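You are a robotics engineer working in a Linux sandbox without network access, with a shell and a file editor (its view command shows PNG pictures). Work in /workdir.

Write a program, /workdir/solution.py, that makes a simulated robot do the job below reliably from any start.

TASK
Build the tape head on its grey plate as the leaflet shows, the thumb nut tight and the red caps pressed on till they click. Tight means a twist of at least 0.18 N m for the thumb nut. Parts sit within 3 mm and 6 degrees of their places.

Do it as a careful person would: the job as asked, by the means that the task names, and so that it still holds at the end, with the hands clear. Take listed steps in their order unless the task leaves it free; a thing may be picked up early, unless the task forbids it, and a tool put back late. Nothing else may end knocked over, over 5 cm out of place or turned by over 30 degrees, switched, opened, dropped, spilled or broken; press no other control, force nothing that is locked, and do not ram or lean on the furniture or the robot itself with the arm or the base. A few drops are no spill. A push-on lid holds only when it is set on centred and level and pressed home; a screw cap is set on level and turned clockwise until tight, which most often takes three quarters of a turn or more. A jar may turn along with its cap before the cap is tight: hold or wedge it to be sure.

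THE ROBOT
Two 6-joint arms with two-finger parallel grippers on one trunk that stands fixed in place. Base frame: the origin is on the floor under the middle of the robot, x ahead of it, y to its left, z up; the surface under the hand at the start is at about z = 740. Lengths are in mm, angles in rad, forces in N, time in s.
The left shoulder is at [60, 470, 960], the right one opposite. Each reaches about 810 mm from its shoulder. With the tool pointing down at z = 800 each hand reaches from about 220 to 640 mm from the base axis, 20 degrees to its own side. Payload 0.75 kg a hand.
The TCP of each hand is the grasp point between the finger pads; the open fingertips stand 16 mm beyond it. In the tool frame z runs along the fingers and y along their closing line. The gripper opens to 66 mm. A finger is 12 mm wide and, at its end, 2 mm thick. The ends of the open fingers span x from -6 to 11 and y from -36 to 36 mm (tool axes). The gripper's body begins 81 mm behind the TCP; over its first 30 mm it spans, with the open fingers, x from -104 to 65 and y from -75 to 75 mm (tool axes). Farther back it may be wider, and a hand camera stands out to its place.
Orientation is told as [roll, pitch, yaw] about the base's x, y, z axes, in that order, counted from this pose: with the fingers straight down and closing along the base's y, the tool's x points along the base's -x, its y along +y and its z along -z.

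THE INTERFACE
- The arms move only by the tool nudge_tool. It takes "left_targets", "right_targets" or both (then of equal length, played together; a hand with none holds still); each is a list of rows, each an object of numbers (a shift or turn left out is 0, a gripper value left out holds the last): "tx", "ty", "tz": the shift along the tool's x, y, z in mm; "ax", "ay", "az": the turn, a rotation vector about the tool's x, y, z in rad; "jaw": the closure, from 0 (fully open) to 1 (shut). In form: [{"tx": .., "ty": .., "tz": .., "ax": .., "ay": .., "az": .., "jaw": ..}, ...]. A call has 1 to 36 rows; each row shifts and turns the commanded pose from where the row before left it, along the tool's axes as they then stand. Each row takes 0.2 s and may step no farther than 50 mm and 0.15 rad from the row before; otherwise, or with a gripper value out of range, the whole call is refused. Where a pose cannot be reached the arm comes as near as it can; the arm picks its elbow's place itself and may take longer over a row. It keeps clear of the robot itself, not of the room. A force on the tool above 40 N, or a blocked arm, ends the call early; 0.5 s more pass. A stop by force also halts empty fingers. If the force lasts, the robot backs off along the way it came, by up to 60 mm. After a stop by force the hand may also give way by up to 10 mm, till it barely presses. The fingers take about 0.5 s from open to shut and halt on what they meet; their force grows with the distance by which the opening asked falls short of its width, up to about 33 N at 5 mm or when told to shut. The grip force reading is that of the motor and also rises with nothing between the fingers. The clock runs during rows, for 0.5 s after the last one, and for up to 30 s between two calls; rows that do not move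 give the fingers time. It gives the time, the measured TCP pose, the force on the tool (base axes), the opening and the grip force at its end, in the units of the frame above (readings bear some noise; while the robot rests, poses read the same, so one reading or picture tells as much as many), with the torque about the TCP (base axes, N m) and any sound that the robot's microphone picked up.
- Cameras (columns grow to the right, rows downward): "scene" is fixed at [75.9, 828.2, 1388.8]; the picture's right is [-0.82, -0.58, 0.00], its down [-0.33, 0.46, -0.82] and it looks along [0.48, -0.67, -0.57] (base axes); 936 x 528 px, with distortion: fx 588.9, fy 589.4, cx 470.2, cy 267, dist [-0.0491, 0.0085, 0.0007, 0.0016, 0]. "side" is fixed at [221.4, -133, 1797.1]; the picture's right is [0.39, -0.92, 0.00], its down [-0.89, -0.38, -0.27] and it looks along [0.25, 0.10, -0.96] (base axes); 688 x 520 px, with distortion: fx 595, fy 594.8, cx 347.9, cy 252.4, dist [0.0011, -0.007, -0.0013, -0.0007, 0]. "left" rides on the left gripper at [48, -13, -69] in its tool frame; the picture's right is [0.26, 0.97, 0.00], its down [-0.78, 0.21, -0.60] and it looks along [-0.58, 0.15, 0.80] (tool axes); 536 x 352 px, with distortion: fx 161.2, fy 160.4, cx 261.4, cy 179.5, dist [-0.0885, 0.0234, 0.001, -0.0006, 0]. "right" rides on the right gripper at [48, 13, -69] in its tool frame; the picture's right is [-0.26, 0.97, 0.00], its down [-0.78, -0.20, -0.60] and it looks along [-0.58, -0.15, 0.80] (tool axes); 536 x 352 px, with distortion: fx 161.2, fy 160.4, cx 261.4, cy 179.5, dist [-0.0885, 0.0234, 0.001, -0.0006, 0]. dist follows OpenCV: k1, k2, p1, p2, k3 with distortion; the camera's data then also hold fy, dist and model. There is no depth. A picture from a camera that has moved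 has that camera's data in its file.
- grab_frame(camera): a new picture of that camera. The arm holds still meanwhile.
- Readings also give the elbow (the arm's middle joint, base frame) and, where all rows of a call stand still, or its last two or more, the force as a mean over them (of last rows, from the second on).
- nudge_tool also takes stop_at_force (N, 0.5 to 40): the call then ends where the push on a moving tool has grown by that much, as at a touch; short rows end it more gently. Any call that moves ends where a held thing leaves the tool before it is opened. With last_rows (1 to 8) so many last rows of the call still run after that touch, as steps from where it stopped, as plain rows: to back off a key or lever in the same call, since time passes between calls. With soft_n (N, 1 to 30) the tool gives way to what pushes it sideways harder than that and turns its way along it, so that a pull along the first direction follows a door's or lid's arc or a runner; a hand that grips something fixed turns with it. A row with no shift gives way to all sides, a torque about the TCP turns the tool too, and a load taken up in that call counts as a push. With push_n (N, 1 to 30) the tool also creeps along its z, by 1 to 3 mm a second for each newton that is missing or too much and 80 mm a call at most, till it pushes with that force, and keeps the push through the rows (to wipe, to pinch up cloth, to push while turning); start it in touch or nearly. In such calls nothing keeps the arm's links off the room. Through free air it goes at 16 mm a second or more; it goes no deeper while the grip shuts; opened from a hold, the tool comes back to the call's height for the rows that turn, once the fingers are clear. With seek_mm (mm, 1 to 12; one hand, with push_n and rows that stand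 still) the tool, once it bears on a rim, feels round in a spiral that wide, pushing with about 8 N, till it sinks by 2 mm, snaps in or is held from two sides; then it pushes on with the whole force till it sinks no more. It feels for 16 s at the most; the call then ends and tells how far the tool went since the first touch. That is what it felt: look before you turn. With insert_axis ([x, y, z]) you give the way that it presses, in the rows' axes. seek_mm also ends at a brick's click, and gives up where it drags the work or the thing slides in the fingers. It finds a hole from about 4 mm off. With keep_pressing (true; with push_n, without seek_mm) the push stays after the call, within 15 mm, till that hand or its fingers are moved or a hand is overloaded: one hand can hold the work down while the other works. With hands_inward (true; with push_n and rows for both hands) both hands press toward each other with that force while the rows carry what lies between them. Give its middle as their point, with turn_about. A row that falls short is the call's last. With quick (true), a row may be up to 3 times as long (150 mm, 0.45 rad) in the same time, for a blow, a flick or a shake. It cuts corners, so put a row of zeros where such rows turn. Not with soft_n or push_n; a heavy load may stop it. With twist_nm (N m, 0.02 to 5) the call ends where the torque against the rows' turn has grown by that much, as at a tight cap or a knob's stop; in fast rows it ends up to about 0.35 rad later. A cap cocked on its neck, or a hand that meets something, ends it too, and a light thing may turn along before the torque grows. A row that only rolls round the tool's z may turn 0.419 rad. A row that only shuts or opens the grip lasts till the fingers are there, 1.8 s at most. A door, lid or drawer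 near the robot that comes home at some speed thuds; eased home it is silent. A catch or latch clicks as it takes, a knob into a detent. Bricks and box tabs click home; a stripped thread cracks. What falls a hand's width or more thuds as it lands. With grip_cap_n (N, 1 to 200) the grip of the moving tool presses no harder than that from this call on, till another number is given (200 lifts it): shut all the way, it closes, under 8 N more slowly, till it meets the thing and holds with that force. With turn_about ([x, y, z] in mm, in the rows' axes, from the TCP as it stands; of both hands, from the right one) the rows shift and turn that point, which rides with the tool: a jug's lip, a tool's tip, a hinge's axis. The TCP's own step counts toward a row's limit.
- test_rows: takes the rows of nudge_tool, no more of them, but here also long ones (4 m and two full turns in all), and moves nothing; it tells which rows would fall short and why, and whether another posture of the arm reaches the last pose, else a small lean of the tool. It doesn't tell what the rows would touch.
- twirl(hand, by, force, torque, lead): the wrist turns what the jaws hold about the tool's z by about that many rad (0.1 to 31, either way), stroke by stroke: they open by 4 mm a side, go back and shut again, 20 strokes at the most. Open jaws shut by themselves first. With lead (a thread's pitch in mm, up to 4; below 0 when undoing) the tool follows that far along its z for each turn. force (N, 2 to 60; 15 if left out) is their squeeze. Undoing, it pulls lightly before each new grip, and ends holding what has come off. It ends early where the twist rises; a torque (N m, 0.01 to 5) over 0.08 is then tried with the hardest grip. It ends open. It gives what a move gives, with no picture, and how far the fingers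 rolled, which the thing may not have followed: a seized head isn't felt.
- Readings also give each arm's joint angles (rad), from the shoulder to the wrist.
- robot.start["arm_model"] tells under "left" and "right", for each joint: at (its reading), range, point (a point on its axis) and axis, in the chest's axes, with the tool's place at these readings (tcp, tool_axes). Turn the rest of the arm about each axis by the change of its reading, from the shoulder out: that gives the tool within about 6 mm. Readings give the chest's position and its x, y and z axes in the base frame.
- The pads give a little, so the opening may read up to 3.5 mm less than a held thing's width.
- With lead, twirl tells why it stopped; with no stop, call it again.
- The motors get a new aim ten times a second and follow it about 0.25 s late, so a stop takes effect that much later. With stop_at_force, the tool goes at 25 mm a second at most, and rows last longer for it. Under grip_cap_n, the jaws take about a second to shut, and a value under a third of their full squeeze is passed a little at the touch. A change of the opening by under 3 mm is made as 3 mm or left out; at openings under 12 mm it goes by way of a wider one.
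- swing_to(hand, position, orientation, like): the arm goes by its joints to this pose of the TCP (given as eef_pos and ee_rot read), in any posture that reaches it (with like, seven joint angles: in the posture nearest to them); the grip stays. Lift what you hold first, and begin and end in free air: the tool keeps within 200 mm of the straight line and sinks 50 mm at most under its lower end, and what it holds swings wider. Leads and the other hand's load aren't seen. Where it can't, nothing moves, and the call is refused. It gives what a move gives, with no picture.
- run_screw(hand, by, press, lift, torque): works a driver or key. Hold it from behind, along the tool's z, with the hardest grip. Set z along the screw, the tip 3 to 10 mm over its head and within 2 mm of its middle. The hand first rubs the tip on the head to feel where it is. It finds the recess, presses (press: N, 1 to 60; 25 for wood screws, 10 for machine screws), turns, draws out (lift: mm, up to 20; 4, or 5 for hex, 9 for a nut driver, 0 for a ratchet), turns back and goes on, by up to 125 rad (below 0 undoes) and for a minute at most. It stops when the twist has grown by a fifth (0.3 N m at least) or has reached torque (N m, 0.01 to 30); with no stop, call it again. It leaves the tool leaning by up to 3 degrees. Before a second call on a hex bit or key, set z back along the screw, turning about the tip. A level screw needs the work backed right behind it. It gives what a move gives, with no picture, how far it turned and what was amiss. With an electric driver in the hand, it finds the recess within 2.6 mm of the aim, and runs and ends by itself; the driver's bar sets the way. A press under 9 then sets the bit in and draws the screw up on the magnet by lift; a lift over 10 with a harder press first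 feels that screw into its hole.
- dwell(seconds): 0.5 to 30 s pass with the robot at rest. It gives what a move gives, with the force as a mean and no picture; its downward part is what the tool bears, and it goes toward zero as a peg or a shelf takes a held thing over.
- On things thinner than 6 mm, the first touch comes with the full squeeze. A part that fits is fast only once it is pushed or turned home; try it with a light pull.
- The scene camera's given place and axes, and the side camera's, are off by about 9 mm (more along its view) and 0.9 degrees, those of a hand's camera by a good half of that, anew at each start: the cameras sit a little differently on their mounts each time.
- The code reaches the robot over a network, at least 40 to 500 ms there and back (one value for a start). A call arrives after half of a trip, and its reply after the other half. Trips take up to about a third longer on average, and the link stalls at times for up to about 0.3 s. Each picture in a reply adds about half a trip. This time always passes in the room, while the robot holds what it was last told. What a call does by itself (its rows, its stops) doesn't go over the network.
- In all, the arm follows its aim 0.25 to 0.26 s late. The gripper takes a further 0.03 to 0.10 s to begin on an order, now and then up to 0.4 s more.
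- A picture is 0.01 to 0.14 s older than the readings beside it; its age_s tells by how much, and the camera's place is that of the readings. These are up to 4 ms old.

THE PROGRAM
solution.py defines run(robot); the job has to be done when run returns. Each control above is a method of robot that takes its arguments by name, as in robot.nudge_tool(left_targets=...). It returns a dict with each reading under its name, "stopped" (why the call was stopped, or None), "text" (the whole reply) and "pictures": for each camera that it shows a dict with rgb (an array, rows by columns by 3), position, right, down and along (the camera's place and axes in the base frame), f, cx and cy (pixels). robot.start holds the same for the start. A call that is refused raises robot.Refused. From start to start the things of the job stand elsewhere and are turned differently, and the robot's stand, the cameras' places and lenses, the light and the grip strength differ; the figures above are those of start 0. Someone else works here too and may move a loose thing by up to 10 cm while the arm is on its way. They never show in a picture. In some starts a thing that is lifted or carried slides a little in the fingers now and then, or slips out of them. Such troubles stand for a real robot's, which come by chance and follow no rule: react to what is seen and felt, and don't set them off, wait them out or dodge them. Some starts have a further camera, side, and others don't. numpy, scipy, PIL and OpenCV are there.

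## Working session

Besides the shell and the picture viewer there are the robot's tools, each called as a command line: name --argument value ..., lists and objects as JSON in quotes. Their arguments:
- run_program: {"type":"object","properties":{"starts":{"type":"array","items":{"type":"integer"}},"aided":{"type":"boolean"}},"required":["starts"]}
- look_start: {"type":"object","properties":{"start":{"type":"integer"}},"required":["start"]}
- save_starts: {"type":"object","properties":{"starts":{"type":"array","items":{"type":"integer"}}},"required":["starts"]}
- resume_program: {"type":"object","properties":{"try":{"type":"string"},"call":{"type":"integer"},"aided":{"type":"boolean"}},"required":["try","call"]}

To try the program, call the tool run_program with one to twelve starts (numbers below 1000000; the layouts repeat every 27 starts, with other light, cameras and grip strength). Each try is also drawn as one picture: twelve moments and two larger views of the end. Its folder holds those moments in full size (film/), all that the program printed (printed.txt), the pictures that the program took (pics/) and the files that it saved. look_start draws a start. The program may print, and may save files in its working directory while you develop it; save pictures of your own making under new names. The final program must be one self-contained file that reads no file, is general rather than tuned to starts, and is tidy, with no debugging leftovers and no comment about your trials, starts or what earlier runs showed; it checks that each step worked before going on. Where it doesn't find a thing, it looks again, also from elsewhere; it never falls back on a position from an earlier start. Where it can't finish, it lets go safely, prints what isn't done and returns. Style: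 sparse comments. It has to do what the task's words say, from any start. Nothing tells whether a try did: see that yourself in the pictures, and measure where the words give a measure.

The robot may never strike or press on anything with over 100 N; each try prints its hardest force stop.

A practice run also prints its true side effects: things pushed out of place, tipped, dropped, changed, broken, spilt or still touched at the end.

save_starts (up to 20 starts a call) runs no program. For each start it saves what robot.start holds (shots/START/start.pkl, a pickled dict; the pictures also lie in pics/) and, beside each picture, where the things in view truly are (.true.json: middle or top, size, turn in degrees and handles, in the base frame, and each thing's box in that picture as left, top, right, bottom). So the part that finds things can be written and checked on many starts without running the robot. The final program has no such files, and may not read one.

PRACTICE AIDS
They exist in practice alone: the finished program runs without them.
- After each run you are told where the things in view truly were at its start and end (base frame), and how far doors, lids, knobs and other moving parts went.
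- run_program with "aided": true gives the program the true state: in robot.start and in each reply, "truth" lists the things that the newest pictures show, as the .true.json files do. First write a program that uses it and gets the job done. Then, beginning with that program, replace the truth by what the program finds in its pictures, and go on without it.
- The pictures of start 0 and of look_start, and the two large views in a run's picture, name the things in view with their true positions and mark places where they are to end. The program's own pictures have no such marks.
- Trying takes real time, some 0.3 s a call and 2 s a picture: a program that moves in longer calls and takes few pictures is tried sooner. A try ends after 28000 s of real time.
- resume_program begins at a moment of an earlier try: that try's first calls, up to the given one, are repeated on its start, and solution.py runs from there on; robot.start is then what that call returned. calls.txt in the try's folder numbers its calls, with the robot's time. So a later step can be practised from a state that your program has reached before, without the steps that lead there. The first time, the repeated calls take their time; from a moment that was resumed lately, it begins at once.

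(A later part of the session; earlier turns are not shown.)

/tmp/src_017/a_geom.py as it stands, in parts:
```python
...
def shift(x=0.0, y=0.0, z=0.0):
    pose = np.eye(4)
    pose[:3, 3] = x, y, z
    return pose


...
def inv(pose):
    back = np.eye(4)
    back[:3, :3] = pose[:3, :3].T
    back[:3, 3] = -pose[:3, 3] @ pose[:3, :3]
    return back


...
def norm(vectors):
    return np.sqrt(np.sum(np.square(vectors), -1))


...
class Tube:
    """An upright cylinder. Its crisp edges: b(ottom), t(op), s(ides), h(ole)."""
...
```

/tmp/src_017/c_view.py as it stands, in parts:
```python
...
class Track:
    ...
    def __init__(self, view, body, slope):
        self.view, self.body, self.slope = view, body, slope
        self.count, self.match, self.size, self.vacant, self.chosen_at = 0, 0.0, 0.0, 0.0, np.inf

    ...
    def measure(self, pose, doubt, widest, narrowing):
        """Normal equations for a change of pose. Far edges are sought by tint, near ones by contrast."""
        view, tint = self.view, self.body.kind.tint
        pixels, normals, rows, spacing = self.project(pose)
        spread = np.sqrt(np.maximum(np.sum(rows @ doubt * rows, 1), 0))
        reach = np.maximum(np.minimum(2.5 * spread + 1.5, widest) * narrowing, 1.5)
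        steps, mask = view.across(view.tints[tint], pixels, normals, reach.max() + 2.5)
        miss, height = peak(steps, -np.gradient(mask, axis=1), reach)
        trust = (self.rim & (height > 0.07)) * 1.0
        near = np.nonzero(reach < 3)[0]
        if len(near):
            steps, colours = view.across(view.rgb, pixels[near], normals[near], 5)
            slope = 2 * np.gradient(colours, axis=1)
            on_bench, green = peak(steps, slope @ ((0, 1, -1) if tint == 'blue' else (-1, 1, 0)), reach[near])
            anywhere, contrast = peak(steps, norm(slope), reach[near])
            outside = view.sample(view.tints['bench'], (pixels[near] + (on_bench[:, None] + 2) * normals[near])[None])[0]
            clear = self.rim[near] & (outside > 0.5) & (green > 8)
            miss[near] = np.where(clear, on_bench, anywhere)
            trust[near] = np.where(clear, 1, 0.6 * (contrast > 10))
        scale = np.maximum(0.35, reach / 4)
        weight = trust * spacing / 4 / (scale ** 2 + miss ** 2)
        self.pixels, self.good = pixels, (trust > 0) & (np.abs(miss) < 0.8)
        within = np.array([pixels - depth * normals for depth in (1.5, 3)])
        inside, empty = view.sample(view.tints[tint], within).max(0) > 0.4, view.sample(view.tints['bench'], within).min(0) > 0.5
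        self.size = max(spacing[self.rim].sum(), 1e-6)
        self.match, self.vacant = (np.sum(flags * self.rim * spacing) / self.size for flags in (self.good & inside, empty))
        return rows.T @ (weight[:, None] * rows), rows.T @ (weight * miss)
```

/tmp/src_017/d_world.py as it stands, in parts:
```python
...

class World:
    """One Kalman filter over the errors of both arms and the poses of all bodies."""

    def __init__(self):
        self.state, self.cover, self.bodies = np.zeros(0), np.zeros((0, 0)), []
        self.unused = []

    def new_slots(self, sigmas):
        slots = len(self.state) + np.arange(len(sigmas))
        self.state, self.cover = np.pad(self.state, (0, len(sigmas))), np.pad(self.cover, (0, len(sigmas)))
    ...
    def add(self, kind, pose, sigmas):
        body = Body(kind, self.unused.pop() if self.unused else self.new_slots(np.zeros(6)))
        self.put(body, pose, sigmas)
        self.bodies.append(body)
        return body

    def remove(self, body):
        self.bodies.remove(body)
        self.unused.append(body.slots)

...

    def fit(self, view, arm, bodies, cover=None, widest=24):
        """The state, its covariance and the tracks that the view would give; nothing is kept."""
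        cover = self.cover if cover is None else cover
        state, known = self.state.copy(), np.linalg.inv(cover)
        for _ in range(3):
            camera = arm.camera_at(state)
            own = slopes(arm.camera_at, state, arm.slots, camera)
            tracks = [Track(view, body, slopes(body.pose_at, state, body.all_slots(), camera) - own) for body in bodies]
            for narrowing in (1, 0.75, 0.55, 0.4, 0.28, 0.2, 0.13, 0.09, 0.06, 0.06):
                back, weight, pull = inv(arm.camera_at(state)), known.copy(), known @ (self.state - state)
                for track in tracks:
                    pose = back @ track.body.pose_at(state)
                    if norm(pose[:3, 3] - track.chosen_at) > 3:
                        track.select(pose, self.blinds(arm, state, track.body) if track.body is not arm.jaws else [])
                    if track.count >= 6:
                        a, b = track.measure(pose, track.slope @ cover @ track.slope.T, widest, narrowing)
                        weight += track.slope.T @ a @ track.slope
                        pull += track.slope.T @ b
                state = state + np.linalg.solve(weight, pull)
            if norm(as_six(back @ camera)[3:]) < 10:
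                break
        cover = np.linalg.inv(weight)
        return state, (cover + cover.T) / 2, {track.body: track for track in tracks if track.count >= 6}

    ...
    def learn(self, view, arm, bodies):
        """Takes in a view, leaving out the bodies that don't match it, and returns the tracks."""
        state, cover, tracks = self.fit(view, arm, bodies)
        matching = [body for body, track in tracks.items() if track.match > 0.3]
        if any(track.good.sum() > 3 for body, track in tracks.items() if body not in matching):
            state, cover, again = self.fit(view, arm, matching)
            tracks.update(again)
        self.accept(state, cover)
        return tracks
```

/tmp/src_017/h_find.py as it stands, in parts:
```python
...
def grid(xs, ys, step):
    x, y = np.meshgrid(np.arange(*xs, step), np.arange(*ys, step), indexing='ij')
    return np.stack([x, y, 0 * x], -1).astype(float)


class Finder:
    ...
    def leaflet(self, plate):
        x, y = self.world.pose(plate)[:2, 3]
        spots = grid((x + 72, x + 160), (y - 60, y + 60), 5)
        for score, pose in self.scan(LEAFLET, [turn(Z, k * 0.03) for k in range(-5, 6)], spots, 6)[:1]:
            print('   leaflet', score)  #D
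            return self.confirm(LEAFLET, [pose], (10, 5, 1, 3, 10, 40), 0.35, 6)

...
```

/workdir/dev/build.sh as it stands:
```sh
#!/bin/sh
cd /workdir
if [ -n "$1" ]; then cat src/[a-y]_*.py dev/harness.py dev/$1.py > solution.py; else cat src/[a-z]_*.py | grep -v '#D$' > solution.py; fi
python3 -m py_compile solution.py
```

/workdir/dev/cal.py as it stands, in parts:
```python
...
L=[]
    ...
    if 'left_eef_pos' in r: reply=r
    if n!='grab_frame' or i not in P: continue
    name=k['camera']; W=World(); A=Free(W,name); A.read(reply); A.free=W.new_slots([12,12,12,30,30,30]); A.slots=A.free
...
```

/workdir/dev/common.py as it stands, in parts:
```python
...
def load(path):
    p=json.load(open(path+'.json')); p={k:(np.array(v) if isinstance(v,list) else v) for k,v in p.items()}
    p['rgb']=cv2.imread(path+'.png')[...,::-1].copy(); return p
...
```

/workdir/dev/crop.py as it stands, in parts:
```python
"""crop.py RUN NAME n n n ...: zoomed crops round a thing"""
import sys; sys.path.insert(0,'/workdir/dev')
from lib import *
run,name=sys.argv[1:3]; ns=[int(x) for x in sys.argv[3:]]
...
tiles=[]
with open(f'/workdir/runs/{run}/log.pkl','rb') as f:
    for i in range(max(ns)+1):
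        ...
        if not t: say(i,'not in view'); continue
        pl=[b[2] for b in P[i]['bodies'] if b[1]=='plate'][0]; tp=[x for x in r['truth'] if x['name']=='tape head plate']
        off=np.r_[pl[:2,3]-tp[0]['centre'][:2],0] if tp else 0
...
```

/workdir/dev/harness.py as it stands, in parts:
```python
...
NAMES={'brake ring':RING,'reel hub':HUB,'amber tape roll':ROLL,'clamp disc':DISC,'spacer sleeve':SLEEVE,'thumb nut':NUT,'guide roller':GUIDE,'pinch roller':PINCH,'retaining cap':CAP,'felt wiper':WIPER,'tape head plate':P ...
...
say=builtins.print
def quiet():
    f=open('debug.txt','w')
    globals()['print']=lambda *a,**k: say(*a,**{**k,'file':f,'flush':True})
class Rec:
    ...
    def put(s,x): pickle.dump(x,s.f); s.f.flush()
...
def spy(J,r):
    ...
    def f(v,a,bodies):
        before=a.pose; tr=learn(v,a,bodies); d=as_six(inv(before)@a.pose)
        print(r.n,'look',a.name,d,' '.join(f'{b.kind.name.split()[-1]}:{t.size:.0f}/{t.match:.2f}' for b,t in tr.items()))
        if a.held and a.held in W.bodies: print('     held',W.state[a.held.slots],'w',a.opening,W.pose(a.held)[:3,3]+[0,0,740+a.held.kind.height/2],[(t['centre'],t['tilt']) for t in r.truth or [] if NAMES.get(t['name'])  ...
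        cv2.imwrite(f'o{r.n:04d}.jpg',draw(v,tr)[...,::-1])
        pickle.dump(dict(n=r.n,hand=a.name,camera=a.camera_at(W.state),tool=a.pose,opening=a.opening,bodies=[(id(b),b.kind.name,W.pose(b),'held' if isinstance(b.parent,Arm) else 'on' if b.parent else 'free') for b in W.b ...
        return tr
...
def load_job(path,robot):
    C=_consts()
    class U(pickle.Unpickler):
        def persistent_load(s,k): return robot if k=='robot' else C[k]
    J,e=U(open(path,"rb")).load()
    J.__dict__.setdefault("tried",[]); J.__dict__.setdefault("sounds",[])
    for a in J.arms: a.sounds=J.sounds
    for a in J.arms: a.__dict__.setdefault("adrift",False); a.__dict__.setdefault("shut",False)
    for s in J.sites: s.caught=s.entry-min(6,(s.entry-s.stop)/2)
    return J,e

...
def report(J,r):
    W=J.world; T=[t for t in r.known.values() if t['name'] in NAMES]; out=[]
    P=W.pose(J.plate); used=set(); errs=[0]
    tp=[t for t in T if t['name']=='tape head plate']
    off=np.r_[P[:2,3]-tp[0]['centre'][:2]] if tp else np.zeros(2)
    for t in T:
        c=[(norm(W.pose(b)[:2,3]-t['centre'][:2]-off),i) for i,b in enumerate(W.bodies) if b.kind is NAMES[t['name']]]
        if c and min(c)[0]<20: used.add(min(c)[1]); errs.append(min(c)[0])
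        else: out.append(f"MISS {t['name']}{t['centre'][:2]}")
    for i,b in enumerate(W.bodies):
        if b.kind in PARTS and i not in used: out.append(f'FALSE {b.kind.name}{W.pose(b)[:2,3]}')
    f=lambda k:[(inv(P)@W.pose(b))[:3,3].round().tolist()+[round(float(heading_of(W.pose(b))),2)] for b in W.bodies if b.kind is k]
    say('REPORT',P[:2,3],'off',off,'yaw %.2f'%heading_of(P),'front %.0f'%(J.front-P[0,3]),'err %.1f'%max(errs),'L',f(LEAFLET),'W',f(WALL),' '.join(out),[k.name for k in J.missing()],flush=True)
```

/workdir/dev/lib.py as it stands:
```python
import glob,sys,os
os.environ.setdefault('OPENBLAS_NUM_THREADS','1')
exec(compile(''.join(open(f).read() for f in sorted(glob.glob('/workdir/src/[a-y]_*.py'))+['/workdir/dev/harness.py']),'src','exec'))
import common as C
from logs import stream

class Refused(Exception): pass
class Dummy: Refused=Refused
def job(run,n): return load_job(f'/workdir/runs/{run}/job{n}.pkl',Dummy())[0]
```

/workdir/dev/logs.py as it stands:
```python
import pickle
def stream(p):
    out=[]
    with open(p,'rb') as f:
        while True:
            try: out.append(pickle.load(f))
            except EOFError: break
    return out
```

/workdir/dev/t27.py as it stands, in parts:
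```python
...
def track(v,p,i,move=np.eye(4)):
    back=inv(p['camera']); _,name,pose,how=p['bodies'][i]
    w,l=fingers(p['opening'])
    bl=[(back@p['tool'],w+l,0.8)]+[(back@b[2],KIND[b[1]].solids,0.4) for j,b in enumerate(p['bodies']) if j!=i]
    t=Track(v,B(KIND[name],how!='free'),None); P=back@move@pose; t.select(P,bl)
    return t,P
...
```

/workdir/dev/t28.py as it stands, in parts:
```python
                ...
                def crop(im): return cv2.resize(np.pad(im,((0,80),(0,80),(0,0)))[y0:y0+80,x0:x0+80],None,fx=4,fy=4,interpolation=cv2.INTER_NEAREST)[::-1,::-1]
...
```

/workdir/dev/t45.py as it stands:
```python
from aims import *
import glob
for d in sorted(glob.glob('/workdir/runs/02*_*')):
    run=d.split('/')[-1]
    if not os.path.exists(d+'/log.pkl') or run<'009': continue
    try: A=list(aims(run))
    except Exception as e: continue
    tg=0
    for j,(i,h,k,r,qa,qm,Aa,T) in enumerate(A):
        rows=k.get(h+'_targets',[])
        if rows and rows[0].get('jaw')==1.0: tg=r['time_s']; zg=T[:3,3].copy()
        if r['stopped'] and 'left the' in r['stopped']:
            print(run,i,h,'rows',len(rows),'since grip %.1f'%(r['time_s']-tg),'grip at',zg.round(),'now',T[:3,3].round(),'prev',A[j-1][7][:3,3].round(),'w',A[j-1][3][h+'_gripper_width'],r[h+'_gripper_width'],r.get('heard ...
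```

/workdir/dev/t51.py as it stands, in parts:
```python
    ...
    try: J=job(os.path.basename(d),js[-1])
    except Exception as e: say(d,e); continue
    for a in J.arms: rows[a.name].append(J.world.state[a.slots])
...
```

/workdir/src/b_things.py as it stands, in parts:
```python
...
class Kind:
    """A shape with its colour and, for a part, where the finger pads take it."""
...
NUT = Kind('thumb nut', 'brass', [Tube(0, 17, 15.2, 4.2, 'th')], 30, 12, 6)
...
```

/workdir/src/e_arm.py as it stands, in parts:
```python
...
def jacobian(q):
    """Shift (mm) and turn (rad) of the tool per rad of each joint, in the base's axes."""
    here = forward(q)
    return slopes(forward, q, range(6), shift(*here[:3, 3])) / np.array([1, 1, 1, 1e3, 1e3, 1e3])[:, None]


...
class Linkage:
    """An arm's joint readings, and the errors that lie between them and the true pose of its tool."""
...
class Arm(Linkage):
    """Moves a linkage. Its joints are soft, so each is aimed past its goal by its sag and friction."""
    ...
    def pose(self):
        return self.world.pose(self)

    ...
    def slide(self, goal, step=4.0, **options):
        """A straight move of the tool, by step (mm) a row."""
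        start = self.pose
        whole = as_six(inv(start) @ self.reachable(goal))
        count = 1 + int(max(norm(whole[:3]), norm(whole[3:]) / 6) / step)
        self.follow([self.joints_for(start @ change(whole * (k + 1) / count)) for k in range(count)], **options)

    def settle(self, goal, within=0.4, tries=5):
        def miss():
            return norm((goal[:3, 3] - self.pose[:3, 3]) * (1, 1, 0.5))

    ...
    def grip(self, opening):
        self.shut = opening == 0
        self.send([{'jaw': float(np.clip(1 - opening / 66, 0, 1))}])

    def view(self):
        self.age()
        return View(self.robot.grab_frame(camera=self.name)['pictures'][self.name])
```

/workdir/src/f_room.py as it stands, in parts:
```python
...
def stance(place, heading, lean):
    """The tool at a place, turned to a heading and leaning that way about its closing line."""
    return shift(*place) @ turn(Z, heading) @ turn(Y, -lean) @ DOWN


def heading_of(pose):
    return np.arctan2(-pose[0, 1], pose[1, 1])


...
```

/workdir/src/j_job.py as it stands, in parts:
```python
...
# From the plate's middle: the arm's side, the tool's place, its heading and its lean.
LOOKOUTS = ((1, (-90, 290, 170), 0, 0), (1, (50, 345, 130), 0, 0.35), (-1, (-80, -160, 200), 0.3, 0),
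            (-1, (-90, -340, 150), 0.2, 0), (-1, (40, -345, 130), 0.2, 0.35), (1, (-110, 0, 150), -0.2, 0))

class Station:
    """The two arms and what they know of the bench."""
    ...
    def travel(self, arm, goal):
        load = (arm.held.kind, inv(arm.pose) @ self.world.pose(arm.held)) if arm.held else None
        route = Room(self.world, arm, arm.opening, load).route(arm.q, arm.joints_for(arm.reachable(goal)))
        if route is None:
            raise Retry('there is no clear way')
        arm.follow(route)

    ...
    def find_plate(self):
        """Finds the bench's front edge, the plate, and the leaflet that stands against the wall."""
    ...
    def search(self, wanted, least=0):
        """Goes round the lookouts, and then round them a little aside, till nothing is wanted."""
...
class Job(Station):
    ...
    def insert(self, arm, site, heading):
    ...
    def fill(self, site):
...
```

```bash
cd /workdir
cat > dev/survey.py <<'E'
"""survey.py SCALE run...: replays the survey with extra wrist errors, tells the worst agreement and the errors left"""
import sys; sys.path.insert(0,'/workdir/dev')
from lib import *
import lib
verbose=os.environ.get('V')
if not verbose: lib.print=lambda *a,**k: None
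class End(Exception): pass
class Fake:
    Refused=Refused
    def __init__(s,run):
        s.L=[]
        with open(f'/workdir/runs/{run}/log.pkl','rb') as f:
            for i in range(24): s.L.append(pickle.load(f))
        s.start=s.L[0][2]; s.n=0; s.last=s.start; s.known={}
        for n,k,r in s.L[:22]:
            s.known.update({(t['name'],tuple(np.round(np.array(t['centre'])/9))):t for t in r.get('truth') or []})
    def grab_frame(s,camera):
        while True:
            s.n+=1
            if s.n>=len(s.L): raise End
            n,k,r=s.L[s.n]
            if n=='grab_frame': break
            s.last=r
        if k['camera']!=camera: raise End
        for a in s.J.arms: a.read(s.last)
        return r
    def __getattr__(s,n): return lambda **k: s.last
read=Linkage.read; EXTRA={}
def rd(s,reply):
    read(s,reply); s.q=s.q+EXTRA.get(s.name,0)
Linkage.read=rd
Station.travel=lambda s,a,g: None
Arm.swing=lambda s,q: None
scale=float(sys.argv[1])
for run in sys.argv[2:]:
    run=os.path.basename(run); rng=np.random.default_rng(int(run.split('start')[1]))
    for n in('left','right'):
        e=rng.normal(size=6)*[17,8,8,42,26,33]; EXTRA[n]=e/norm(e)*scale/1000
    r=Fake(run); J=Job(r); r.J=J; W=J.world; learn=W.learn; ag=[]; t0=time.time()
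    def f(v,a,b):
        tr=learn(v,a,b); sz=sum(t.size for t in tr.values())
        if sz: ag.append(sum(t.match*t.size for t in tr.values())/sz)
        if verbose: say(r.n,'look',a.name,' '.join(f'{b.kind.name.split()[-1]}:{t.size:.0f}/{t.match:.2f}' for b,t in tr.items()))
        return tr
    W.learn=f
    try: J.find_plate(); J.search(lambda:0,least=6)
    except (End,Lost) as e: say(run,repr(e))
    if not J.plate: continue
    T=[t for t in r.known.values() if t['name'] in NAMES]; A=[];B=[]; miss=[]; P=W.pose(J.plate); tp=[t for t in T if t['name']=='tape head plate'][0]
    back=shift(*tp['centre'][:2])@inv(P)
    for t in T:
        c=[norm((back@W.pose(b))[:2,3]-t['centre'][:2]) for b in W.bodies if b.kind is NAMES[t['name']]]
        if c and min(c)<30: A.append(min(c))
        else: miss.append(t['name'])
    say(run,'agree',np.array(ag[2:]),'yaw %.3f'%heading_of(P),'err %.1f'%max(A),'n',len(W.bodies),miss,'%.0fs'%(time.time()-t0),flush=True)
E
(python3 dev/survey.py 0 runs/022_start12[0-5] & python3 dev/survey.py 120 runs/022_start12[0-9] > /tmp/s2.txt; wait); echo; cat /tmp/s2.txt
```

```text
022_start120 agree [0.98 0.9  0.94 0.94 0.85 0.96] yaw 0.000 err 1.3 n 16 [] 6s
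022_start121 agree [0.99 0.9  0.93 0.76 0.89 0.96] yaw 0.005 err 1.4 n 16 [] 6s
022_start122 agree [0.77 0.96 0.94 0.92 0.9  0.95] yaw -0.001 err 1.6 n 16 [] 6s
022_start123 agree [0.99 0.89 0.93 0.92 0.95 0.94] yaw -0.007 err 0.9 n 16 [] 6s
022_start124 agree [0.16 0.14 0.82 0.21 0.24 0.92] yaw -0.073 err 14.3 n 15 ['amber tape roll'] 8s
022_start125 agree [0.93 0.82 0.96 0.93 0.93 0.92] yaw -0.014 err 1.6 n 16 [] 6s

022_start120 agree [0.98 0.89 0.94 0.96 0.85 0.97] yaw -0.004 err 1.8 n 16 [] 7s
022_start121 agree [0.99 0.9  0.94 0.91 0.91 0.97] yaw -0.008 err 2.3 n 16 [] 7s
022_start122 agree [0.77 0.96 0.95 0.94 0.88 0.95] yaw -0.013 err 1.3 n 16 [] 7s
022_start123 agree [0.09 0.1  0.08 0.8  0.82 0.77] yaw -0.137 err 1.4 n 16 ['brake ring', 'amber tape roll', 'clamp disc', 'spacer sleeve', 'guide roller', 'felt wiper', 'retaining cap'] 8s
022_start124 agree [0.03 0.1  0.09 0.72 0.62 0.37] yaw -0.149 err 2.2 n 14 ['amber tape roll', 'clamp disc', 'spacer sleeve', 'guide roller', 'felt wiper', 'thumb nut', 'retaining cap'] 10s
022_start125 agree [0.91 0.73 0.12 0.1  0.07 0.75] yaw -0.114 err 1.4 n 17 ['clamp disc', 'spacer sleeve', 'pinch roller', 'guide roller', 'thumb nut', 'retaining cap'] 8s
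022_start126 agree [0.85 0.91 0.91 0.61 0.86 0.94] yaw 0.011 err 2.1 n 16 [] 6s
022_start127 agree [0.97 0.8  0.85 0.91 0.28 0.93] yaw -0.041 err 15.1 n 16 [] 7s
022_start128 agree [0.07 0.2  0.84 0.81 0.37 0.85] yaw 0.072 err 25.4 n 16 [] 9s
022_start129 agree [0.03 0.02 0.7  0.05 0.15 0.59] yaw -1.533 err 0.0 n 8 ['brake ring', 'reel hub', 'amber tape roll', 'clamp disc', 'spacer sleeve', 'guide roller', 'pinch roller', 'guide roller', 'felt wiper', 'thumb nut', 'retaining cap', 'retaining cap', 'retaining cap'] 7s
```

```bash
cd /workdir && python3 - <<'E'
import re
p='src/d_world.py'; s=open(p).read()
s=s.replace('''    def fit(self, view, arm, bodies, cover=None, widest=24):
        """The state, its covariance and the tracks that the view would give; nothing is kept."""
        cover = self.cover if cover is None else cover
        state, known = self.state.copy(), np.linalg.inv(cover)
''','''    def fit(self, view, arm, bodies, cover=None, widest=24, guess=None):
        """The state, its covariance and the tracks that the view would give; nothing is kept."""
        cover = self.cover if cover is None else cover
        state, known = (self.state if guess is None else guess).copy(), np.linalg.inv(cover)
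''')
s=s.replace('''        state, cover, tracks = self.fit(view, arm, bodies)
        matching = [body for body, track in tracks.items() if track.match > 0.3]
        if any(track.good.sum() > 3 for body, track in tracks.items() if body not in matching):
            state, cover, again = self.fit(view, arm, matching)
''','''        state, cover, tracks = self.fit(view, arm, bodies)
        if tracks and np.median([track.spread for track in tracks.values()]) > 3:
            for _ in range(24):
                if agreement(tracks) > 0.65:
                    break
                guess = self.state + 1.5 * np.linalg.cholesky(self.cover) @ self.dice.standard_normal(len(state))
                other = self.fit(view, arm, bodies, guess=guess)
                print('   restart %.2f %.2f' % (agreement(tracks), agreement(other[2])))  #D
                if agreement(other[2]) > max(0.5, agreement(tracks) + 0.1):
                    state, cover, tracks = other
        matching = [body for body, track in tracks.items() if track.match > 0.3]
        if any(track.good.sum() > 3 for body, track in tracks.items() if body not in matching):
            state, cover, again = self.fit(view, arm, matching, guess=state if agreement(tracks) > 0.5 else None)
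''')
s=s.replace('''        self.unused = []
''','''        self.unused, self.dice = [], np.random.default_rng(0)
''')
s=s.replace('''class World:
''','''def agreement(tracks):
    """The share of the expected outlines that is seen."""
    return sum(track.match * track.size for track in tracks.values()) / (sum(track.size for track in tracks.values()) + 10)


class World:
''')
open(p,'w').write(s)
p='src/c_view.py'; s=open(p).read()
s=s.replace("self.count, self.match, self.size, self.vacant, self.chosen_at = 0, 0.0, 0.0, 0.0, np.inf","self.count, self.match, self.size, self.vacant, self.spread, self.chosen_at = 0, 0.0, 0.0, 0.0, 0.0, np.inf")
s=s.replace("        self.pixels, self.good = pixels, (trust > 0) & (np.abs(miss) < 0.8)","        self.pixels, self.spread, self.good = pixels, np.median(spread), (trust > 0) & (np.abs(miss) < 0.8)")
open(p,'w').write(s)
p='src/h_find.py'; s=open(p).read()
s=s.replace("spots = grid((x + 72, x + 160), (y - 60, y + 60), 5)","spots = grid((x + 72, x + 160), (y - 75, y + 75), 5)").replace("for k in range(-5, 6)], spots, 6)","for k in range(-10, 11)], spots, 6)")
open(p,'w').write(s)
p='dev/harness.py'; s=open(p).read()
s=s.replace('''    J.__dict__.setdefault("tried",[]);''','''    J.world.__dict__.setdefault("dice",np.random.default_rng(0)); J.__dict__.setdefault("tried",[]);''')
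open(p,'w').write(s)
E
(python3 dev/survey.py 0 runs/022_start12[3-5];  python3 dev/survey.py 120 runs/022_start12[0-2]) & python3 dev/survey.py 120 runs/022_start12[3-9] > /tmp/s2.txt; wait; echo; cat /tmp/s2.txt
```

```text
022_start123 agree [0.99 0.89 0.93 0.91 0.94 0.95] yaw -0.007 err 0.9 n 16 [] 7s
022_start124 agree [0.81 0.92 0.96 0.95 0.92 0.97] yaw -0.015 err 2.7 n 16 [] 11s
022_start125 agree [0.93 0.82 0.96 0.93 0.93 0.92] yaw -0.014 err 1.6 n 16 [] 7s
022_start120 agree [0.98 0.89 0.94 0.96 0.85 0.97] yaw -0.004 err 1.8 n 16 [] 7s
022_start121 agree [0.99 0.9  0.93 0.9  0.9  0.97] yaw -0.007 err 2.4 n 16 [] 7s
022_start122 agree [0.77 0.96 0.96 0.93 0.87 0.95] yaw -0.013 err 1.3 n 16 [] 7s

022_start123 agree [0.65 0.89 0.75 0.93 0.9  0.94] yaw -0.039 err 2.0 n 16 [] 19s
022_start124 agree [0.03 0.89 0.88 0.96 0.24 0.97] yaw -0.049 err 8.9 n 15 ['felt wiper'] 23s
022_start125 agree [0.91 0.73 0.12 0.1  0.07 0.75] yaw -0.114 err 1.4 n 17 ['clamp disc', 'spacer sleeve', 'pinch roller', 'guide roller', 'thumb nut', 'retaining cap'] 33s
022_start126 agree [0.85 0.91 0.91 0.59 0.88 0.94] yaw 0.011 err 2.1 n 16 [] 8s
022_start127 agree [0.97 0.8  0.85 0.91 0.28 0.93] yaw -0.041 err 15.1 n 16 [] 8s
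022_start128 agree [0.75 0.95 0.86 0.9  0.84 0.95] yaw 0.012 err 2.4 n 16 [] 10s
022_start129 agree [0.54 0.41 0.67 0.02 0.1  0.42] yaw -1.530 err 0.0 n 10 ['brake ring', 'reel hub', 'amber tape roll', 'clamp disc', 'spacer sleeve', 'guide roller', 'pinch roller', 'guide roller', 'felt wiper', 'thumb nut', 'retaining cap', 'retaining cap', 'retaining cap'] 35s
```

```bash
cd /workdir && V=1 python3 dev/survey.py 120 runs/022_start129 | head -12 | cut -c1-200; V=1 python3 dev/survey.py 120 runs/022_start125 | grep -v restart | grep -v "score" | head -30 | cut -c1-220;  V=1 python3 dev/survey.py 120 runs/022_start127 | grep -v score | head -30 | cut -c1-220; python3 -c "
import numpy as np
for s in (124,125,127,129):
    rng=np.random.default_rng(s)
    for n in 'lr':
        e=rng.normal(size=6)*[17,8,8,42,26,33]; print(s,n,(e/np.linalg.norm(e)*120).round())"
```

```text
0 look left fingers:130/0.90
0 look right fingers:130/0.98
5 look left 
   plate 0.5275074
   try plate [488. 150.   0.] 103 0.56 209
   try plate [488. 150.   0.] 122 0.51 289
   leaflet 0.40527597
   try leaflet [561.65  84.53   0.  ] 43 0.96 81
   score 0.70   try felt wiper [ 450.   -152.65    0.  ] 51 0.42 44
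   score 0.84   try pinch roller [ 456.   -161.65    0.  ] 49 0.33 71
   score 0.97   try red cap [291.    42.35   0.  ] 26 0.85 54
   score 0.91   try red cap [312.    96.35   0.  ] 28 0.83 64
0 look left fingers:130/0.99
0 look right fingers:130/0.98
5 look left 
   plate 0.6810953
   try plate [402.  10.   0.] 121 0.99 604
   try plate [402.  10.   0.] 122 0.87 300
   leaflet 0.5924837
   try leaflet [508.3   34.09   0.  ] 39 0.95 73
7 look left plate:54/0.97 leaflet:63/0.83 wall:6/0.06 hub:88/1.00 cap:56/0.89 ring:11/1.00
   align 3
9 look left plate:19/0.63 leaflet:44/0.59 wall:11/0.00 ring:61/1.00
   align 3
12 look right plate:121/0.08 leaflet:25/0.00 wall:8/0.05 roller:25/0.17 roller:51/0.00 hub:49/0.51 cap:50/0.00 ring:7/0.00
FORGET pinch roller [ 419.35 -293.53]
   align 90
14 look right plate:60/0.00 leaflet:28/0.26 wall:13/0.20 roller:28/0.23 nut:19/0.00 cap:5/0.00 sleeve:10/0.00
FORGET thumb nut [ 435.19 -308.68]
FORGET spacer sleeve [ 494.21 -156.03]
   no hole
16 look right plate:32/0.22 leaflet:48/0.07 wall:16/0.00 roller:28/0.00 roller:50/0.02 roller:65/0.08
FORGET guide roller [ 568.99 -306.96]
FORGET guide roller [ 534.97 -306.07]
FORGET pinch roller [ 532.6  -229.09]
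   align 78
19 look left plate:147/0.83 leaflet:36/0.38 wall:7/0.11 roller:45/0.84 hub:81/0.99 cap:32/0.88 ring:14/1.00 roll:27/1.00 cap:29/0.00 cap:13/0.00
FORGET red cap [327.19 128.84]
   align -90
022_start125 agree [0.91 0.73 0.12 0.1  0.07 0.75] yaw -0.114 err 1.4 n 17 ['clamp disc', 'spacer sleeve', 'pinch roller', 'guide roller', 'thumb nut', 'retaining cap'] 38s
0 look left fingers:130/1.00
0 look right fingers:130/0.97
5 look left 
   plate 0.52274865
   try plate [426.  20.   0.] 111 0.98 415
   try plate [426.  20.   0.] 124 0.87 275
   leaflet 0.54689527
   try leaflet [507.75  41.4    0.  ] 55 0.99 105
7 look left plate:50/0.98 leaflet:65/0.99 wall:6/0.00 roller:51/1.00 hub:78/1.00 ring:61/1.00
9 look left plate:14/0.50 leaflet:43/0.64 wall:8/0.05 roll:93/0.99
   align 3
12 look right plate:119/0.92 leaflet:53/0.64 wall:6/0.13 roller:39/0.98 roller:38/0.65 roller:64/1.00 hub:30/0.87 cap:31/0.83
   align -3
   no hole
14 look right plate:39/0.93 leaflet:33/0.99 wall:6/0.00 roller:49/0.99 cap:7/0.90 wiper:52/0.88 cap:23/0.88 sleeve:19/0.90
   align -3
16 look right plate:68/0.29 leaflet:50/0.59 wall:12/0.00 nut:6/0.58 disc:66/0.06
FORGET clamp disc [ 516.87 -292.36]
   align 15
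19 look left plate:141/0.91 leaflet:33/0.96 roller:45/1.00 roller:44/1.00 roller:60/0.99 hub:72/0.99 cap:32/0.95 ring:43/1.00 wiper:31/0.88 cap:15/0.97 sleeve:19/0.18
FORGET spacer sleeve [ 309.81 -107.29]
022_start127 agree [0.97 0.8  0.85 0.91 0.28 0.93] yaw -0.041 err 15.1 n 16 [] 8s
124 l [ -10.   -9.  -18. -102.   43.   41.]
124 r [-35.  17.  -8.  93. -63.  16.]
125 l [-88. -45.  -3. -36. -45. -37.]
125 r [-12. -15. -11. -63. -72. -70.]
127 l [-42. -22.   6. -31. -68.  81.]
127 r [ 55. -30.  -6. -85.  36. -43.]
129 l [  3. -62. -12. -47.  70. -57.]
129 r [ -7. -10. -10.  42.  38. 104.]
```

```bash
cd /workdir && python3 - <<'E'
p='dev/survey.py'; s=open(p).read()
s=s.replace("e=rng.normal(size=6)*[17,8,8,42,26,33]; EXTRA[n]=e/norm(e)*scale/1000","w=World(); a=Linkage(w,n); e=np.linalg.cholesky(w.cover[:6,:6])@rng.normal(size=6)*[.6,.5,.5,1,1,1]; EXTRA[n]=e/norm(jacobian(np.array([-.6*a.side,.5,1.4,0,1.2,0]))[3:]@e)*scale/1000")
open(p,'w').write(s)
E
python3 dev/survey.py 110 runs/020_* > /tmp/s1.txt & python3 dev/survey.py 110 runs/022_* > /tmp/s2.txt; wait; cat /tmp/s1.txt /tmp/s2.txt | cut -c1-200
```

```text
020_start100 agree [0.76 0.89 0.92 0.94 0.91 0.89] yaw -0.002 err 2.3 n 16 [] 9s
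020_start101 agree [0.77 0.95 0.94 0.95 0.85 0.9 ] yaw -0.010 err 1.9 n 16 [] 7s
020_start102 agree [0.98 0.9  0.91 0.89 0.89 0.94] yaw -0.005 err 1.5 n 16 [] 7s
020_start103 agree [0.97 0.87 0.88 0.82 0.79 0.93] yaw 0.007 err 1.5 n 17 [] 10s
020_start104 agree [0.99 0.85 0.92 0.92 0.9  0.98] yaw 0.004 err 1.7 n 16 [] 7s
020_start105 agree [0.72 0.96 0.95 0.96 0.93 0.87] yaw -0.009 err 2.1 n 16 [] 13s
020_start106 agree [0.9  0.94 0.8  0.82 0.72 0.97] yaw 0.022 err 1.7 n 16 [] 11s
020_start107 agree [0.98 0.9  0.93 0.94 0.92 0.95] yaw 0.001 err 1.7 n 16 [] 8s
020_start108 agree [0.94 0.87 0.94 0.92 0.93 0.94] yaw -0.012 err 1.3 n 16 [] 11s
020_start109 agree [0.98 0.93 0.83 0.92 0.91 0.96] yaw -0.001 err 2.2 n 16 [] 8s
020_start110 agree [0.62 0.62 0.76 0.91 0.92 0.7 ] yaw 0.007 err 4.6 n 15 ['guide roller'] 18s
020_start111 agree [0.93 0.87 0.93 0.96 0.89 0.88] yaw -0.021 err 1.4 n 15 ['amber tape roll'] 9s
022_start120 agree [0.99 0.89 0.95 0.95 0.89 0.96] yaw 0.006 err 1.5 n 16 [] 8s
022_start121 agree [1.   0.91 0.93 0.95 0.9  0.97] yaw -0.008 err 1.4 n 16 [] 11s
022_start122 agree [0.77 0.96 0.95 0.92 0.88 0.95] yaw -0.001 err 1.6 n 16 [] 8s
022_start123 agree [0.99 0.89 0.94 0.94 0.94 0.94] yaw -0.009 err 1.0 n 16 [] 7s
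022_start124 agree [0.05 0.07 0.7  0.11 0.02 0.2 ] yaw -0.151 err 26.7 n 12 ['amber tape roll', 'clamp disc', 'spacer sleeve', 'guide roller', 'thumb nut', 'retaining cap'] 60s
022_start125 agree [0.93 0.8  0.97 0.94 0.94 0.92] yaw -0.015 err 1.6 n 16 [] 8s
022_start126 agree [0.84 0.92 0.86 0.68 0.88 0.95] yaw 0.006 err 1.2 n 16 [] 9s
022_start127 agree [0.99 0.91 0.92 0.89 0.9  0.96] yaw 0.001 err 2.6 n 16 [] 9s
022_start128 agree [0.03 0.22 0.77 0.75 0.88 0.55] yaw 0.040 err 21.7 n 16 [] 29s
022_start129 End()
022_start130 agree [0.96 0.87 0.79 0.76 0.73 0.95] yaw -0.000 err 1.0 n 16 [] 10s
022_start131 agree [0.95 0.87 0.92 0.94 0.84 0.92] yaw -0.004 err 1.8 n 16 [] 9s
```

```bash
cd /workdir && cat > dev/agree.py <<'E'
import re,glob,sys,numpy as np
A=[]
for d in sys.argv[1:]:
    for l in open(d+'/debug.txt'):
        m=re.match(r'(\d+) look (\w+) \[.*\](.*)',l)
        if not m: continue
        t=np.array([(float(a),float(b)) for a,b in re.findall(r':(\d+)/([\d.]+)',m[3])]).reshape(-1,2)
        if not len(t): continue
        a=t[:,0]@t[:,1]/(t[:,0].sum()+10); A.append(a)
        if a<0.5: print(d[5:],'%.2f'%a,m[1],m[2],m[3][:170])
print(len(A),np.percentile(A,[1,5,25,50]).round(2))
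E
python3 dev/agree.py runs/020_* runs/022_start12[0-35-9] runs/022_start13* | cut -c1-220 | tail -40
```

```text
020_start101 0.02 112 left  wall:6/0.37 roll:112/0.00
020_start106 0.41 64 left  plate:19/1.00 leaflet:29/0.89 wall:6/0.68 hub:95/0.01 roll:20/1.00 sleeve:7/1.00
020_start106 0.46 511 right  plate:44/0.42 leaflet:36/0.00 wall:0/0.00 roller:14/0.36 cap:14/1.00 cap:47/0.82
020_start106 0.48 517 right  plate:86/0.59 leaflet:38/0.00 roller:78/0.57 roller:12/0.40 cap:26/0.78
020_start110 0.11 111 left  leaflet:19/0.87 wall:7/0.42 roll:139/0.00
020_start110 0.42 113 left  leaflet:43/0.52 wall:6/0.43
020_start111 0.47 607 right  leaflet:27/1.00 cap:28/0.12
022_start121 0.19 109 left  leaflet:24/1.00 wall:5/0.28 roll:110/0.03
022_start122 0.45 598 right  plate:47/0.24 leaflet:9/1.00 cap:48/0.65
022_start127 0.25 111 left  plate:36/0.47 leaflet:40/0.82 wall:12/0.58 roll:143/0.02
022_start128 0.28 397 left  plate:53/0.40 wall:8/1.00 hub:21/0.05 roll:20/0.06
022_start129 0.34 99 left  plate:20/0.53 leaflet:43/0.92 wall:12/1.00 roll:141/0.11
022_start130 0.50 590 left  plate:68/0.54 leaflet:24/0.01 wall:0/0.00 hub:20/0.18 cap:43/0.89 roll:2/0.00 disc:8/1.00
022_start131 0.50 504 right  leaflet:43/0.38 cap:48/0.59 cap:49/0.61
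022_start131 0.48 509 right  leaflet:25/0.22 cap:46/0.57 cap:30/0.71
2539 [0.57 0.65 0.75 0.83]
```

```bash
cd /workdir && cat dev/res.sh dev/expR.py; grep CHECKPOINT runs/022_start12[0-9]/debug.txt | grep nut; sed -n 1,5p runs/022_start120/calls.txt | cut -c1-200
```

```text
#!/bin/sh
# res.sh RUN N LAST 'extra code'
cd /workdir; cat > dev/expR.py <<F
N0=$2
def run(robot):
    quiet(); r=Rec(robot); J,_=load_job('/workdir/runs/$1/job$2.pkl',r); W=J.world; L,R=J.arms; spy(J,r); checkpoints(J,r)
    $4
    try:
        for s in J.sites[:$3]:
            if not s.done: J.fill(s)
    except (Lost,*J.mishaps) as t: say('Stopped',t)
    J.leave(); say([s.kind.name for s in J.sites if not s.done])
F
sh dev/build.sh expR
N0=473
def run(robot):
    quiet(); r=Rec(robot); J,_=load_job('/workdir/runs/020_start106/job473.pkl',r); W=J.world; L,R=J.arms; spy(J,r); checkpoints(J,r)
    real=Job.press; Job.press=lambda s,a: real(s,a) if not a.held else a.follow([a.q],learn=False)
    try:
        for s in J.sites[:12]:
            if not s.done: J.fill(s)
    except (Lost,*J.mishaps) as t: say('Stopped',t)
    J.leave(); say([s.kind.name for s in J.sites if not s.done])
runs/022_start120/debug.txt:CHECKPOINT 209 thumb nut t 264.2 403.1
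runs/022_start121/debug.txt:CHECKPOINT 261 thumb nut t 417.6 373.1
runs/022_start122/debug.txt:CHECKPOINT 200 thumb nut t 257.7 377.6
runs/022_start123/debug.txt:CHECKPOINT 233 thumb nut t 352.5 308.5
runs/022_start125/debug.txt:CHECKPOINT 207 thumb nut t 210.9 317.4
runs/022_start126/debug.txt:CHECKPOINT 244 thumb nut t 452.7 400.0
runs/022_start127/debug.txt:CHECKPOINT 212 thumb nut t 270.3 398.5
runs/022_start128/debug.txt:CHECKPOINT 248 thumb nut t 433.8 384.8
runs/022_start129/debug.txt:CHECKPOINT 221 thumb nut t 208.5 326.2
1 1.9 s swing_to
2 3.6 s swing_to
3 4.2 s grab_frame
4 7.0 s nudge_tool
5 7.5 s grab_frame
```

```bash
cd /workdir && python3 - <<'E'
p='src/j_job.py'; s=open(p).read()
s=s.replace('''LOOKOUTS = ((1, (-90, 290, 170), 0, 0), (1, (50, 345, 130), 0, 0.35), (-1, (-80, -160, 200), 0.3, 0),
            (-1, (-90, -340, 150), 0.2, 0), (-1, (40, -345, 130), 0.2, 0.35), (1, (-110, 0, 150), -0.2, 0))''','''LOOKOUTS = ((1, (-100, 140, 180), 0, 0), (1, (-90, 290, 170), 0, 0), (1, (50, 345, 130), 0, 0.35),
            (-1, (-80, -160, 200), 0.3, 0), (-1, (-90, -340, 150), 0.2, 0), (-1, (40, -345, 130), 0.2, 0.35),
            (1, (-110, 0, 150), -0.2, 0))''')
open(p,'w').write(s)
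E
cat > dev/expG.py <<'E'
N0=200
class Over(Exception): pass
def run(robot):
    quiet(); r=Rec(robot); J,_=load_job('/workdir/runs/022_start122/job200.pkl',r); W=J.world; L,R=J.arms; spy(J,r)
    def drops(s,arm,site,heading):
        nut=arm.held; off=np.r_[W.pose(J.plate)[:2,3]-(435,78),-740]
        for k,(h,lean) in enumerate([(25,0),(45,0),(70,0),(110,0),(45,.3),(110,.2),(30,.8),(30,.8),(60,.6),(30,.8),(25,.8),(90,.5),(30,.8),(30,.7)]):
            J.travel(arm,stance((430,370,h+12),-.3,lean)); arm.held=None; W.remove(nut); arm.grip(60)
            J.travel(arm,stance((350,370,160),0,0)); W.learn(arm.view(),arm,W.bodies)
            t=[t for t in r.truth if t['name']=='thumb nut']
            if not t: say('gone'); raise Over
            t=t[0]; c=t['centre']+off; say(k,h,lean,r.n,t['centre'],t['tilt'],t['yaw'])
            if abs(t['tilt'])>5:
                for d,hd,ln in(((-30,0,90),0,0),((0,0,50),-.9,.15),((0,0,25),-.3,.3)):
                    J.travel(arm,stance(c+d,hd,ln)); W.learn(arm.view(),arm,W.bodies)
            hd=-.3+.5*(k%3-1)
            J.travel(arm,stance(c+(0,0,45),hd,0)); W.learn(arm.view(),arm,W.bodies)
            c=[t for t in r.truth if t['name']=='thumb nut'][0]['centre']+off
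            g=stance(c+(0,0,11),hd,0); arm.slide(g); arm.settle(g,1); arm.grip(0)
            nut=W.add(NUT,shift(*c[:2]),np.ones(6)); W.put(nut,shift(*c[:2]),np.ones(6)*.01,arm); arm.held=nut; nut.kind=Kind('x','brass',[Tube(0,17,15,0,'t')])
            arm.slide(shift(z=20)@arm.pose,step=6)
        raise Over
    Job.insert=drops
    try: J.fill(J.sites[5])
    except (Over,Lost) as e: say(repr(e))
E
sh dev/build.sh expG
```

```text
(no output)
```

resume_program --try "022_start122" --call 200 --aided true

```text
start 122: the program ran to its end; ended at 746 s after 158 calls; force stops 0; side effects: none; picture: runs/023_start122/film.png
truly, at the start (base frame, mm): brake ring middle [346.0, 444.0, 745.0], turned 29.0 degrees; reel hub middle [378.0, 318.0, 757.0], turned 82.0 degrees; amber tape roll middle [609.0, 423.0, 755.0], turned 53.0 degrees; clamp disc middle [542.0, -322.0, 748.0], turned -32.0 degrees; spacer sleeve middle [408.0, -260.0, 746.0], turned 170.0 degrees; guide roller middle [433.0, -171.0, 759.0], turned 23.0 degrees; pinch roller middle [321.0, -110.0, 759.0], turned 61.0 degrees; guide roller middle [312.0, 116.0, 759.0], turned 92.0 degrees; felt wiper middle [294.0, -231.0, 763.0], turned -42.0 degrees; thumb nut middle [380.0, -114.0, 748.0], turned -52.0 degrees; retaining cap middle [519.0, -217.0, 747.0], turned -163.0 degrees; retaining cap middle [646.0, -248.0, 747.0], turned 78.0 degrees; retaining cap middle [368.0, -192.0, 747.0], turned 9.0 degrees; tape head plate middle [435.0, 78.0, 789.0], turned -90.0 degrees; leaflet middle [611.0, 78.0, 883.0], turned -90.0 degrees; red plug middle [219.0, -434.0, 746.0], turned -90.0 degrees
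truly, at the end (base frame, mm): brake ring middle [435.0, 138.0, 759.0], turned -8.0 degrees; reel hub middle [435.0, 138.0, 781.0], turned 64.0 degrees; amber tape roll middle [435.0, 138.0, 783.0], turned 63.0 degrees; clamp disc middle [435.0, 138.0, 806.0], turned 53.0 degrees; spacer sleeve middle [435.0, 138.0, 820.0], turned 152.0 degrees; guide roller middle [433.0, -171.0, 759.0], turned 23.0 degrees; pinch roller middle [321.0, -110.0, 759.0], turned 61.0 degrees; guide roller middle [312.0, 116.0, 759.0], turned 92.0 degrees; felt wiper middle [294.0, -231.0, 763.0], turned -42.0 degrees; thumb nut middle [485.0, 347.0, 748.0], turned 51.0 degrees; retaining cap middle [519.0, -217.0, 747.0], turned -163.0 degrees; retaining cap middle [646.0, -248.0, 747.0], turned 78.0 degrees; retaining cap middle [368.0, -192.0, 747.0], turned 9.0 degrees; tape head plate middle [435.0, 78.0, 789.0], turned -90.0 degrees; red plug middle [219.0, -434.0, 746.0], turned -90.0 degrees; red plug middle [219.0, -466.0, 746.0], turned -90.0 degrees
0 25 0 239 [423.0, 371.0, 748.0] 0 27.0
1 45 0 249 [426.0, 366.0, 748.0] 0 56.0
2 70 0 259 [424.0, 369.0, 748.0] 0 56.0
3 110 0 269 [426.0, 368.0, 748.0] 0 27.0
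4 45 0.3 281 [433.0, 365.0, 748.0] 0 57.0
5 110 0.2 291 [430.0, 367.0, 748.0] 0 57.0
Lost('no thumb nut is to be seen')
```

```bash
cd /workdir/dev && sed -i "s#'/workdir/runs/02\*_\*'#'/workdir/runs/016_start20 /workdir/runs/020_start103 /workdir/runs/020_start108 /workdir/runs/022_start128'#; s#sorted(glob.glob(\(.*\))):#\1.split():#" t45.py && python3 t45.py | cut -c1-260; grep -h "^PLAN" ../runs/020_start103/debug.txt | head -13;  grep -h "^PLAN" ../runs/020_start108/debug.txt | head -12; tail -5 ../runs/023_start122/debug.txt | cut -c1-200; grep TROUBLE ../runs/023_start122/debug.txt | head -3
```

```text
016_start20 88 left rows 22 since grip 3.9 grip at [433. 366.  35.] now [436. 365. 100.] prev [434. 366.  56.] w 23.2 0.0 None stopped in row 4 (left hand): the held thing left the tool; the commanded pose is now the 
020_start103 116 left rows 33 since grip 7.0 grip at [629. 485.  35.] now [578. 424. 187.] prev [629. 485.  51.] w 16.8 0.0 None stopped in row 15 (left hand): the held thing left the tool; the commanded pose is now the
020_start103 134 left rows 31 since grip 4.9 grip at [597. 562.  39.] now [604. 564. 128.] prev [596. 561.  56.] w 16.0 0.0 None stopped in row 5 (left hand): the held thing left the tool; the commanded pose is now the 
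020_start103 327 left rows 16 since grip 4.7 grip at [357. -19.  24.] now [358. -20.  94.] prev [356. -17.  37.] w 28.9 0.0 None stopped in row 4 (left hand): the held thing left the tool; the commanded pose is now the 
020_start108 117 left rows 5 since grip 2.0 grip at [587. 453.  34.] now [585. 452.  53.] prev [587. 453.  34.] w 17.1 0.0 None stopped in row 5 (left hand): the held thing left the tool; the commanded pose is now the 
020_start108 305 left rows 5 since grip 2.0 grip at [414.  29.  20.] now [413.  31.  38.] prev [414.  29.  20.] w 28.9 0.0 None stopped in row 5 (left hand): the held thing left the tool; the commanded pose is now the 
022_start128 263 right rows 18 since grip 6.0 grip at [ 445. -140.   20.] now [376.  25.  87.] prev [ 445. -141.   36.] w 28.9 0.0 None stopped in row 12 (right hand): the held thing left the tool; the commanded pose is now th
PLAN brake ring 1.9 left 0.0 False -0.05581774661090518 None -0.6611211039580288
PLAN reel hub 0.3 left 0.0 False -0.4417383382305112 None -0.6618598180120511
PLAN tape roll 0.9 left 0.3 False 0.09085616834056552 None -0.662307222353788
PLAN tape roll 0.9 left 0.15 False 0.08126111392869426 None -0.6626768489960768
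PLAN tape roll 1.0 left 0.0 False 0.4138192199467381 None -0.5126578621556394
PLAN clamp disc 1.9 right 0.3 False 0.7840117852428091 [358. -20.] 0.985876961164737
PLAN clamp disc 0.1 left 0.15 False -1.022486636032763 None -0.6624862553749136
PLAN spacer sleeve 2.2 right 0.0 False 0.6651565977837405 [351.1 -10. ] 1.0065890476529717
PLAN spacer sleeve 0.6 left 0.15 False -1.022705367792393 None -0.662606478979432
PLAN thumb nut 1.6 right 0.0 False 0.48936241136207204 [355.2 -20. ] 0.9902147372939545
PLAN thumb nut 0.0 left 0.15 False -1.0296453779510055 None -0.6623898587532057
PLAN thumb nut 0.6 left 0.0 False -1.016016508089547 None -0.6616301059085153
PLAN pinch roller 0.6 right 0.45 False -0.3170195901908089 None 0.9085103990633112
PLAN brake ring 1.2 left 0.3 False -0.3817960675861465 None -0.6070465073030931
PLAN reel hub 0.5 left 0.15 False -0.36596104266640495 None -0.6069395391605593
PLAN tape roll 0.8 left 0.3 False 0.04664684520712822 None -0.6073149401770883
PLAN tape roll 1.0 left 0.45 False 0.4945756610162947 None -0.4573542107189782
PLAN clamp disc 2.6 right 0.6 False 0.6772358820896534 [405.  50.] 0.38501594181158316
PLAN clamp disc 0.1 left 0.3 False -0.8809346435167268 None -0.7570960984750138
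PLAN spacer sleeve 2.3 right 0.3 False 0.240803185500687 [408.1  20. ] 0.9531191202176064
PLAN spacer sleeve 0.7 left 0.3 False -0.9116828652292049 None -0.607415269958372
PLAN thumb nut 2.3 right 0.15 False 0.79658884683993 [412.2  20. ] 0.9475801764273697
PLAN thumb nut 0.3 left 0.15 False -0.9061729547079296 None -0.6075402970886293
PLAN thumb nut 0.9 left 0.15 False -0.9081993960975381 None -0.607251444211958
PLAN pinch roller 1.1 right 0.45 False 1.194677602263661 None 0.8399247108807832
   align -3
ONPIN None
358 look left [-0.28 -0.22  0.16  0.73  0.58 -0.46] plate:148/0.93 leaflet:45/0.90 roller:47/0.90 roller:31/1.00 hub:10/1.00 roll:21/0.85 wiper:59/0.95 disc:9/0.78 cap:5/0.81
   align -3
ONPIN None
TROUBLE Retry('there is no clear way')
```

```bash
cd /workdir && python3 - <<'E'
p='dev/expG.py'; s=open(p).read()
s=s.replace("[(25,0),(45,0),(70,0),(110,0),(45,.3),(110,.2),(30,.8),(30,.8),(60,.6),(30,.8),(25,.8),(90,.5),(30,.8),(30,.7)]","[(45,.6),(45,.9),(45,1.1),(45,1.2),(45,1.2),(45,1.2),(45,1.3),(45,1.2),(45,1.2),(45,1.2),(45,1.2)]")
s=s.replace("J.travel(arm,stance((430,370,h+12),-.3,lean)); arm.held=None; W.remove(nut); arm.grip(60)","arm.held=None; W.remove(nut); J.travel(arm,stance((500,370,h+20+10*lean),-.2,lean)); arm.grip(60)")
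s=s.replace("(350,370,160)","(420,370,160)").replace("except (Over,Lost)","except Exception").replace("    Job.insert=drops\n","    Job.insert=drops; J.mishaps=()\n")
open(p,'w').write(s)
E
sh dev/build.sh expG
```

```text
(no output)
```

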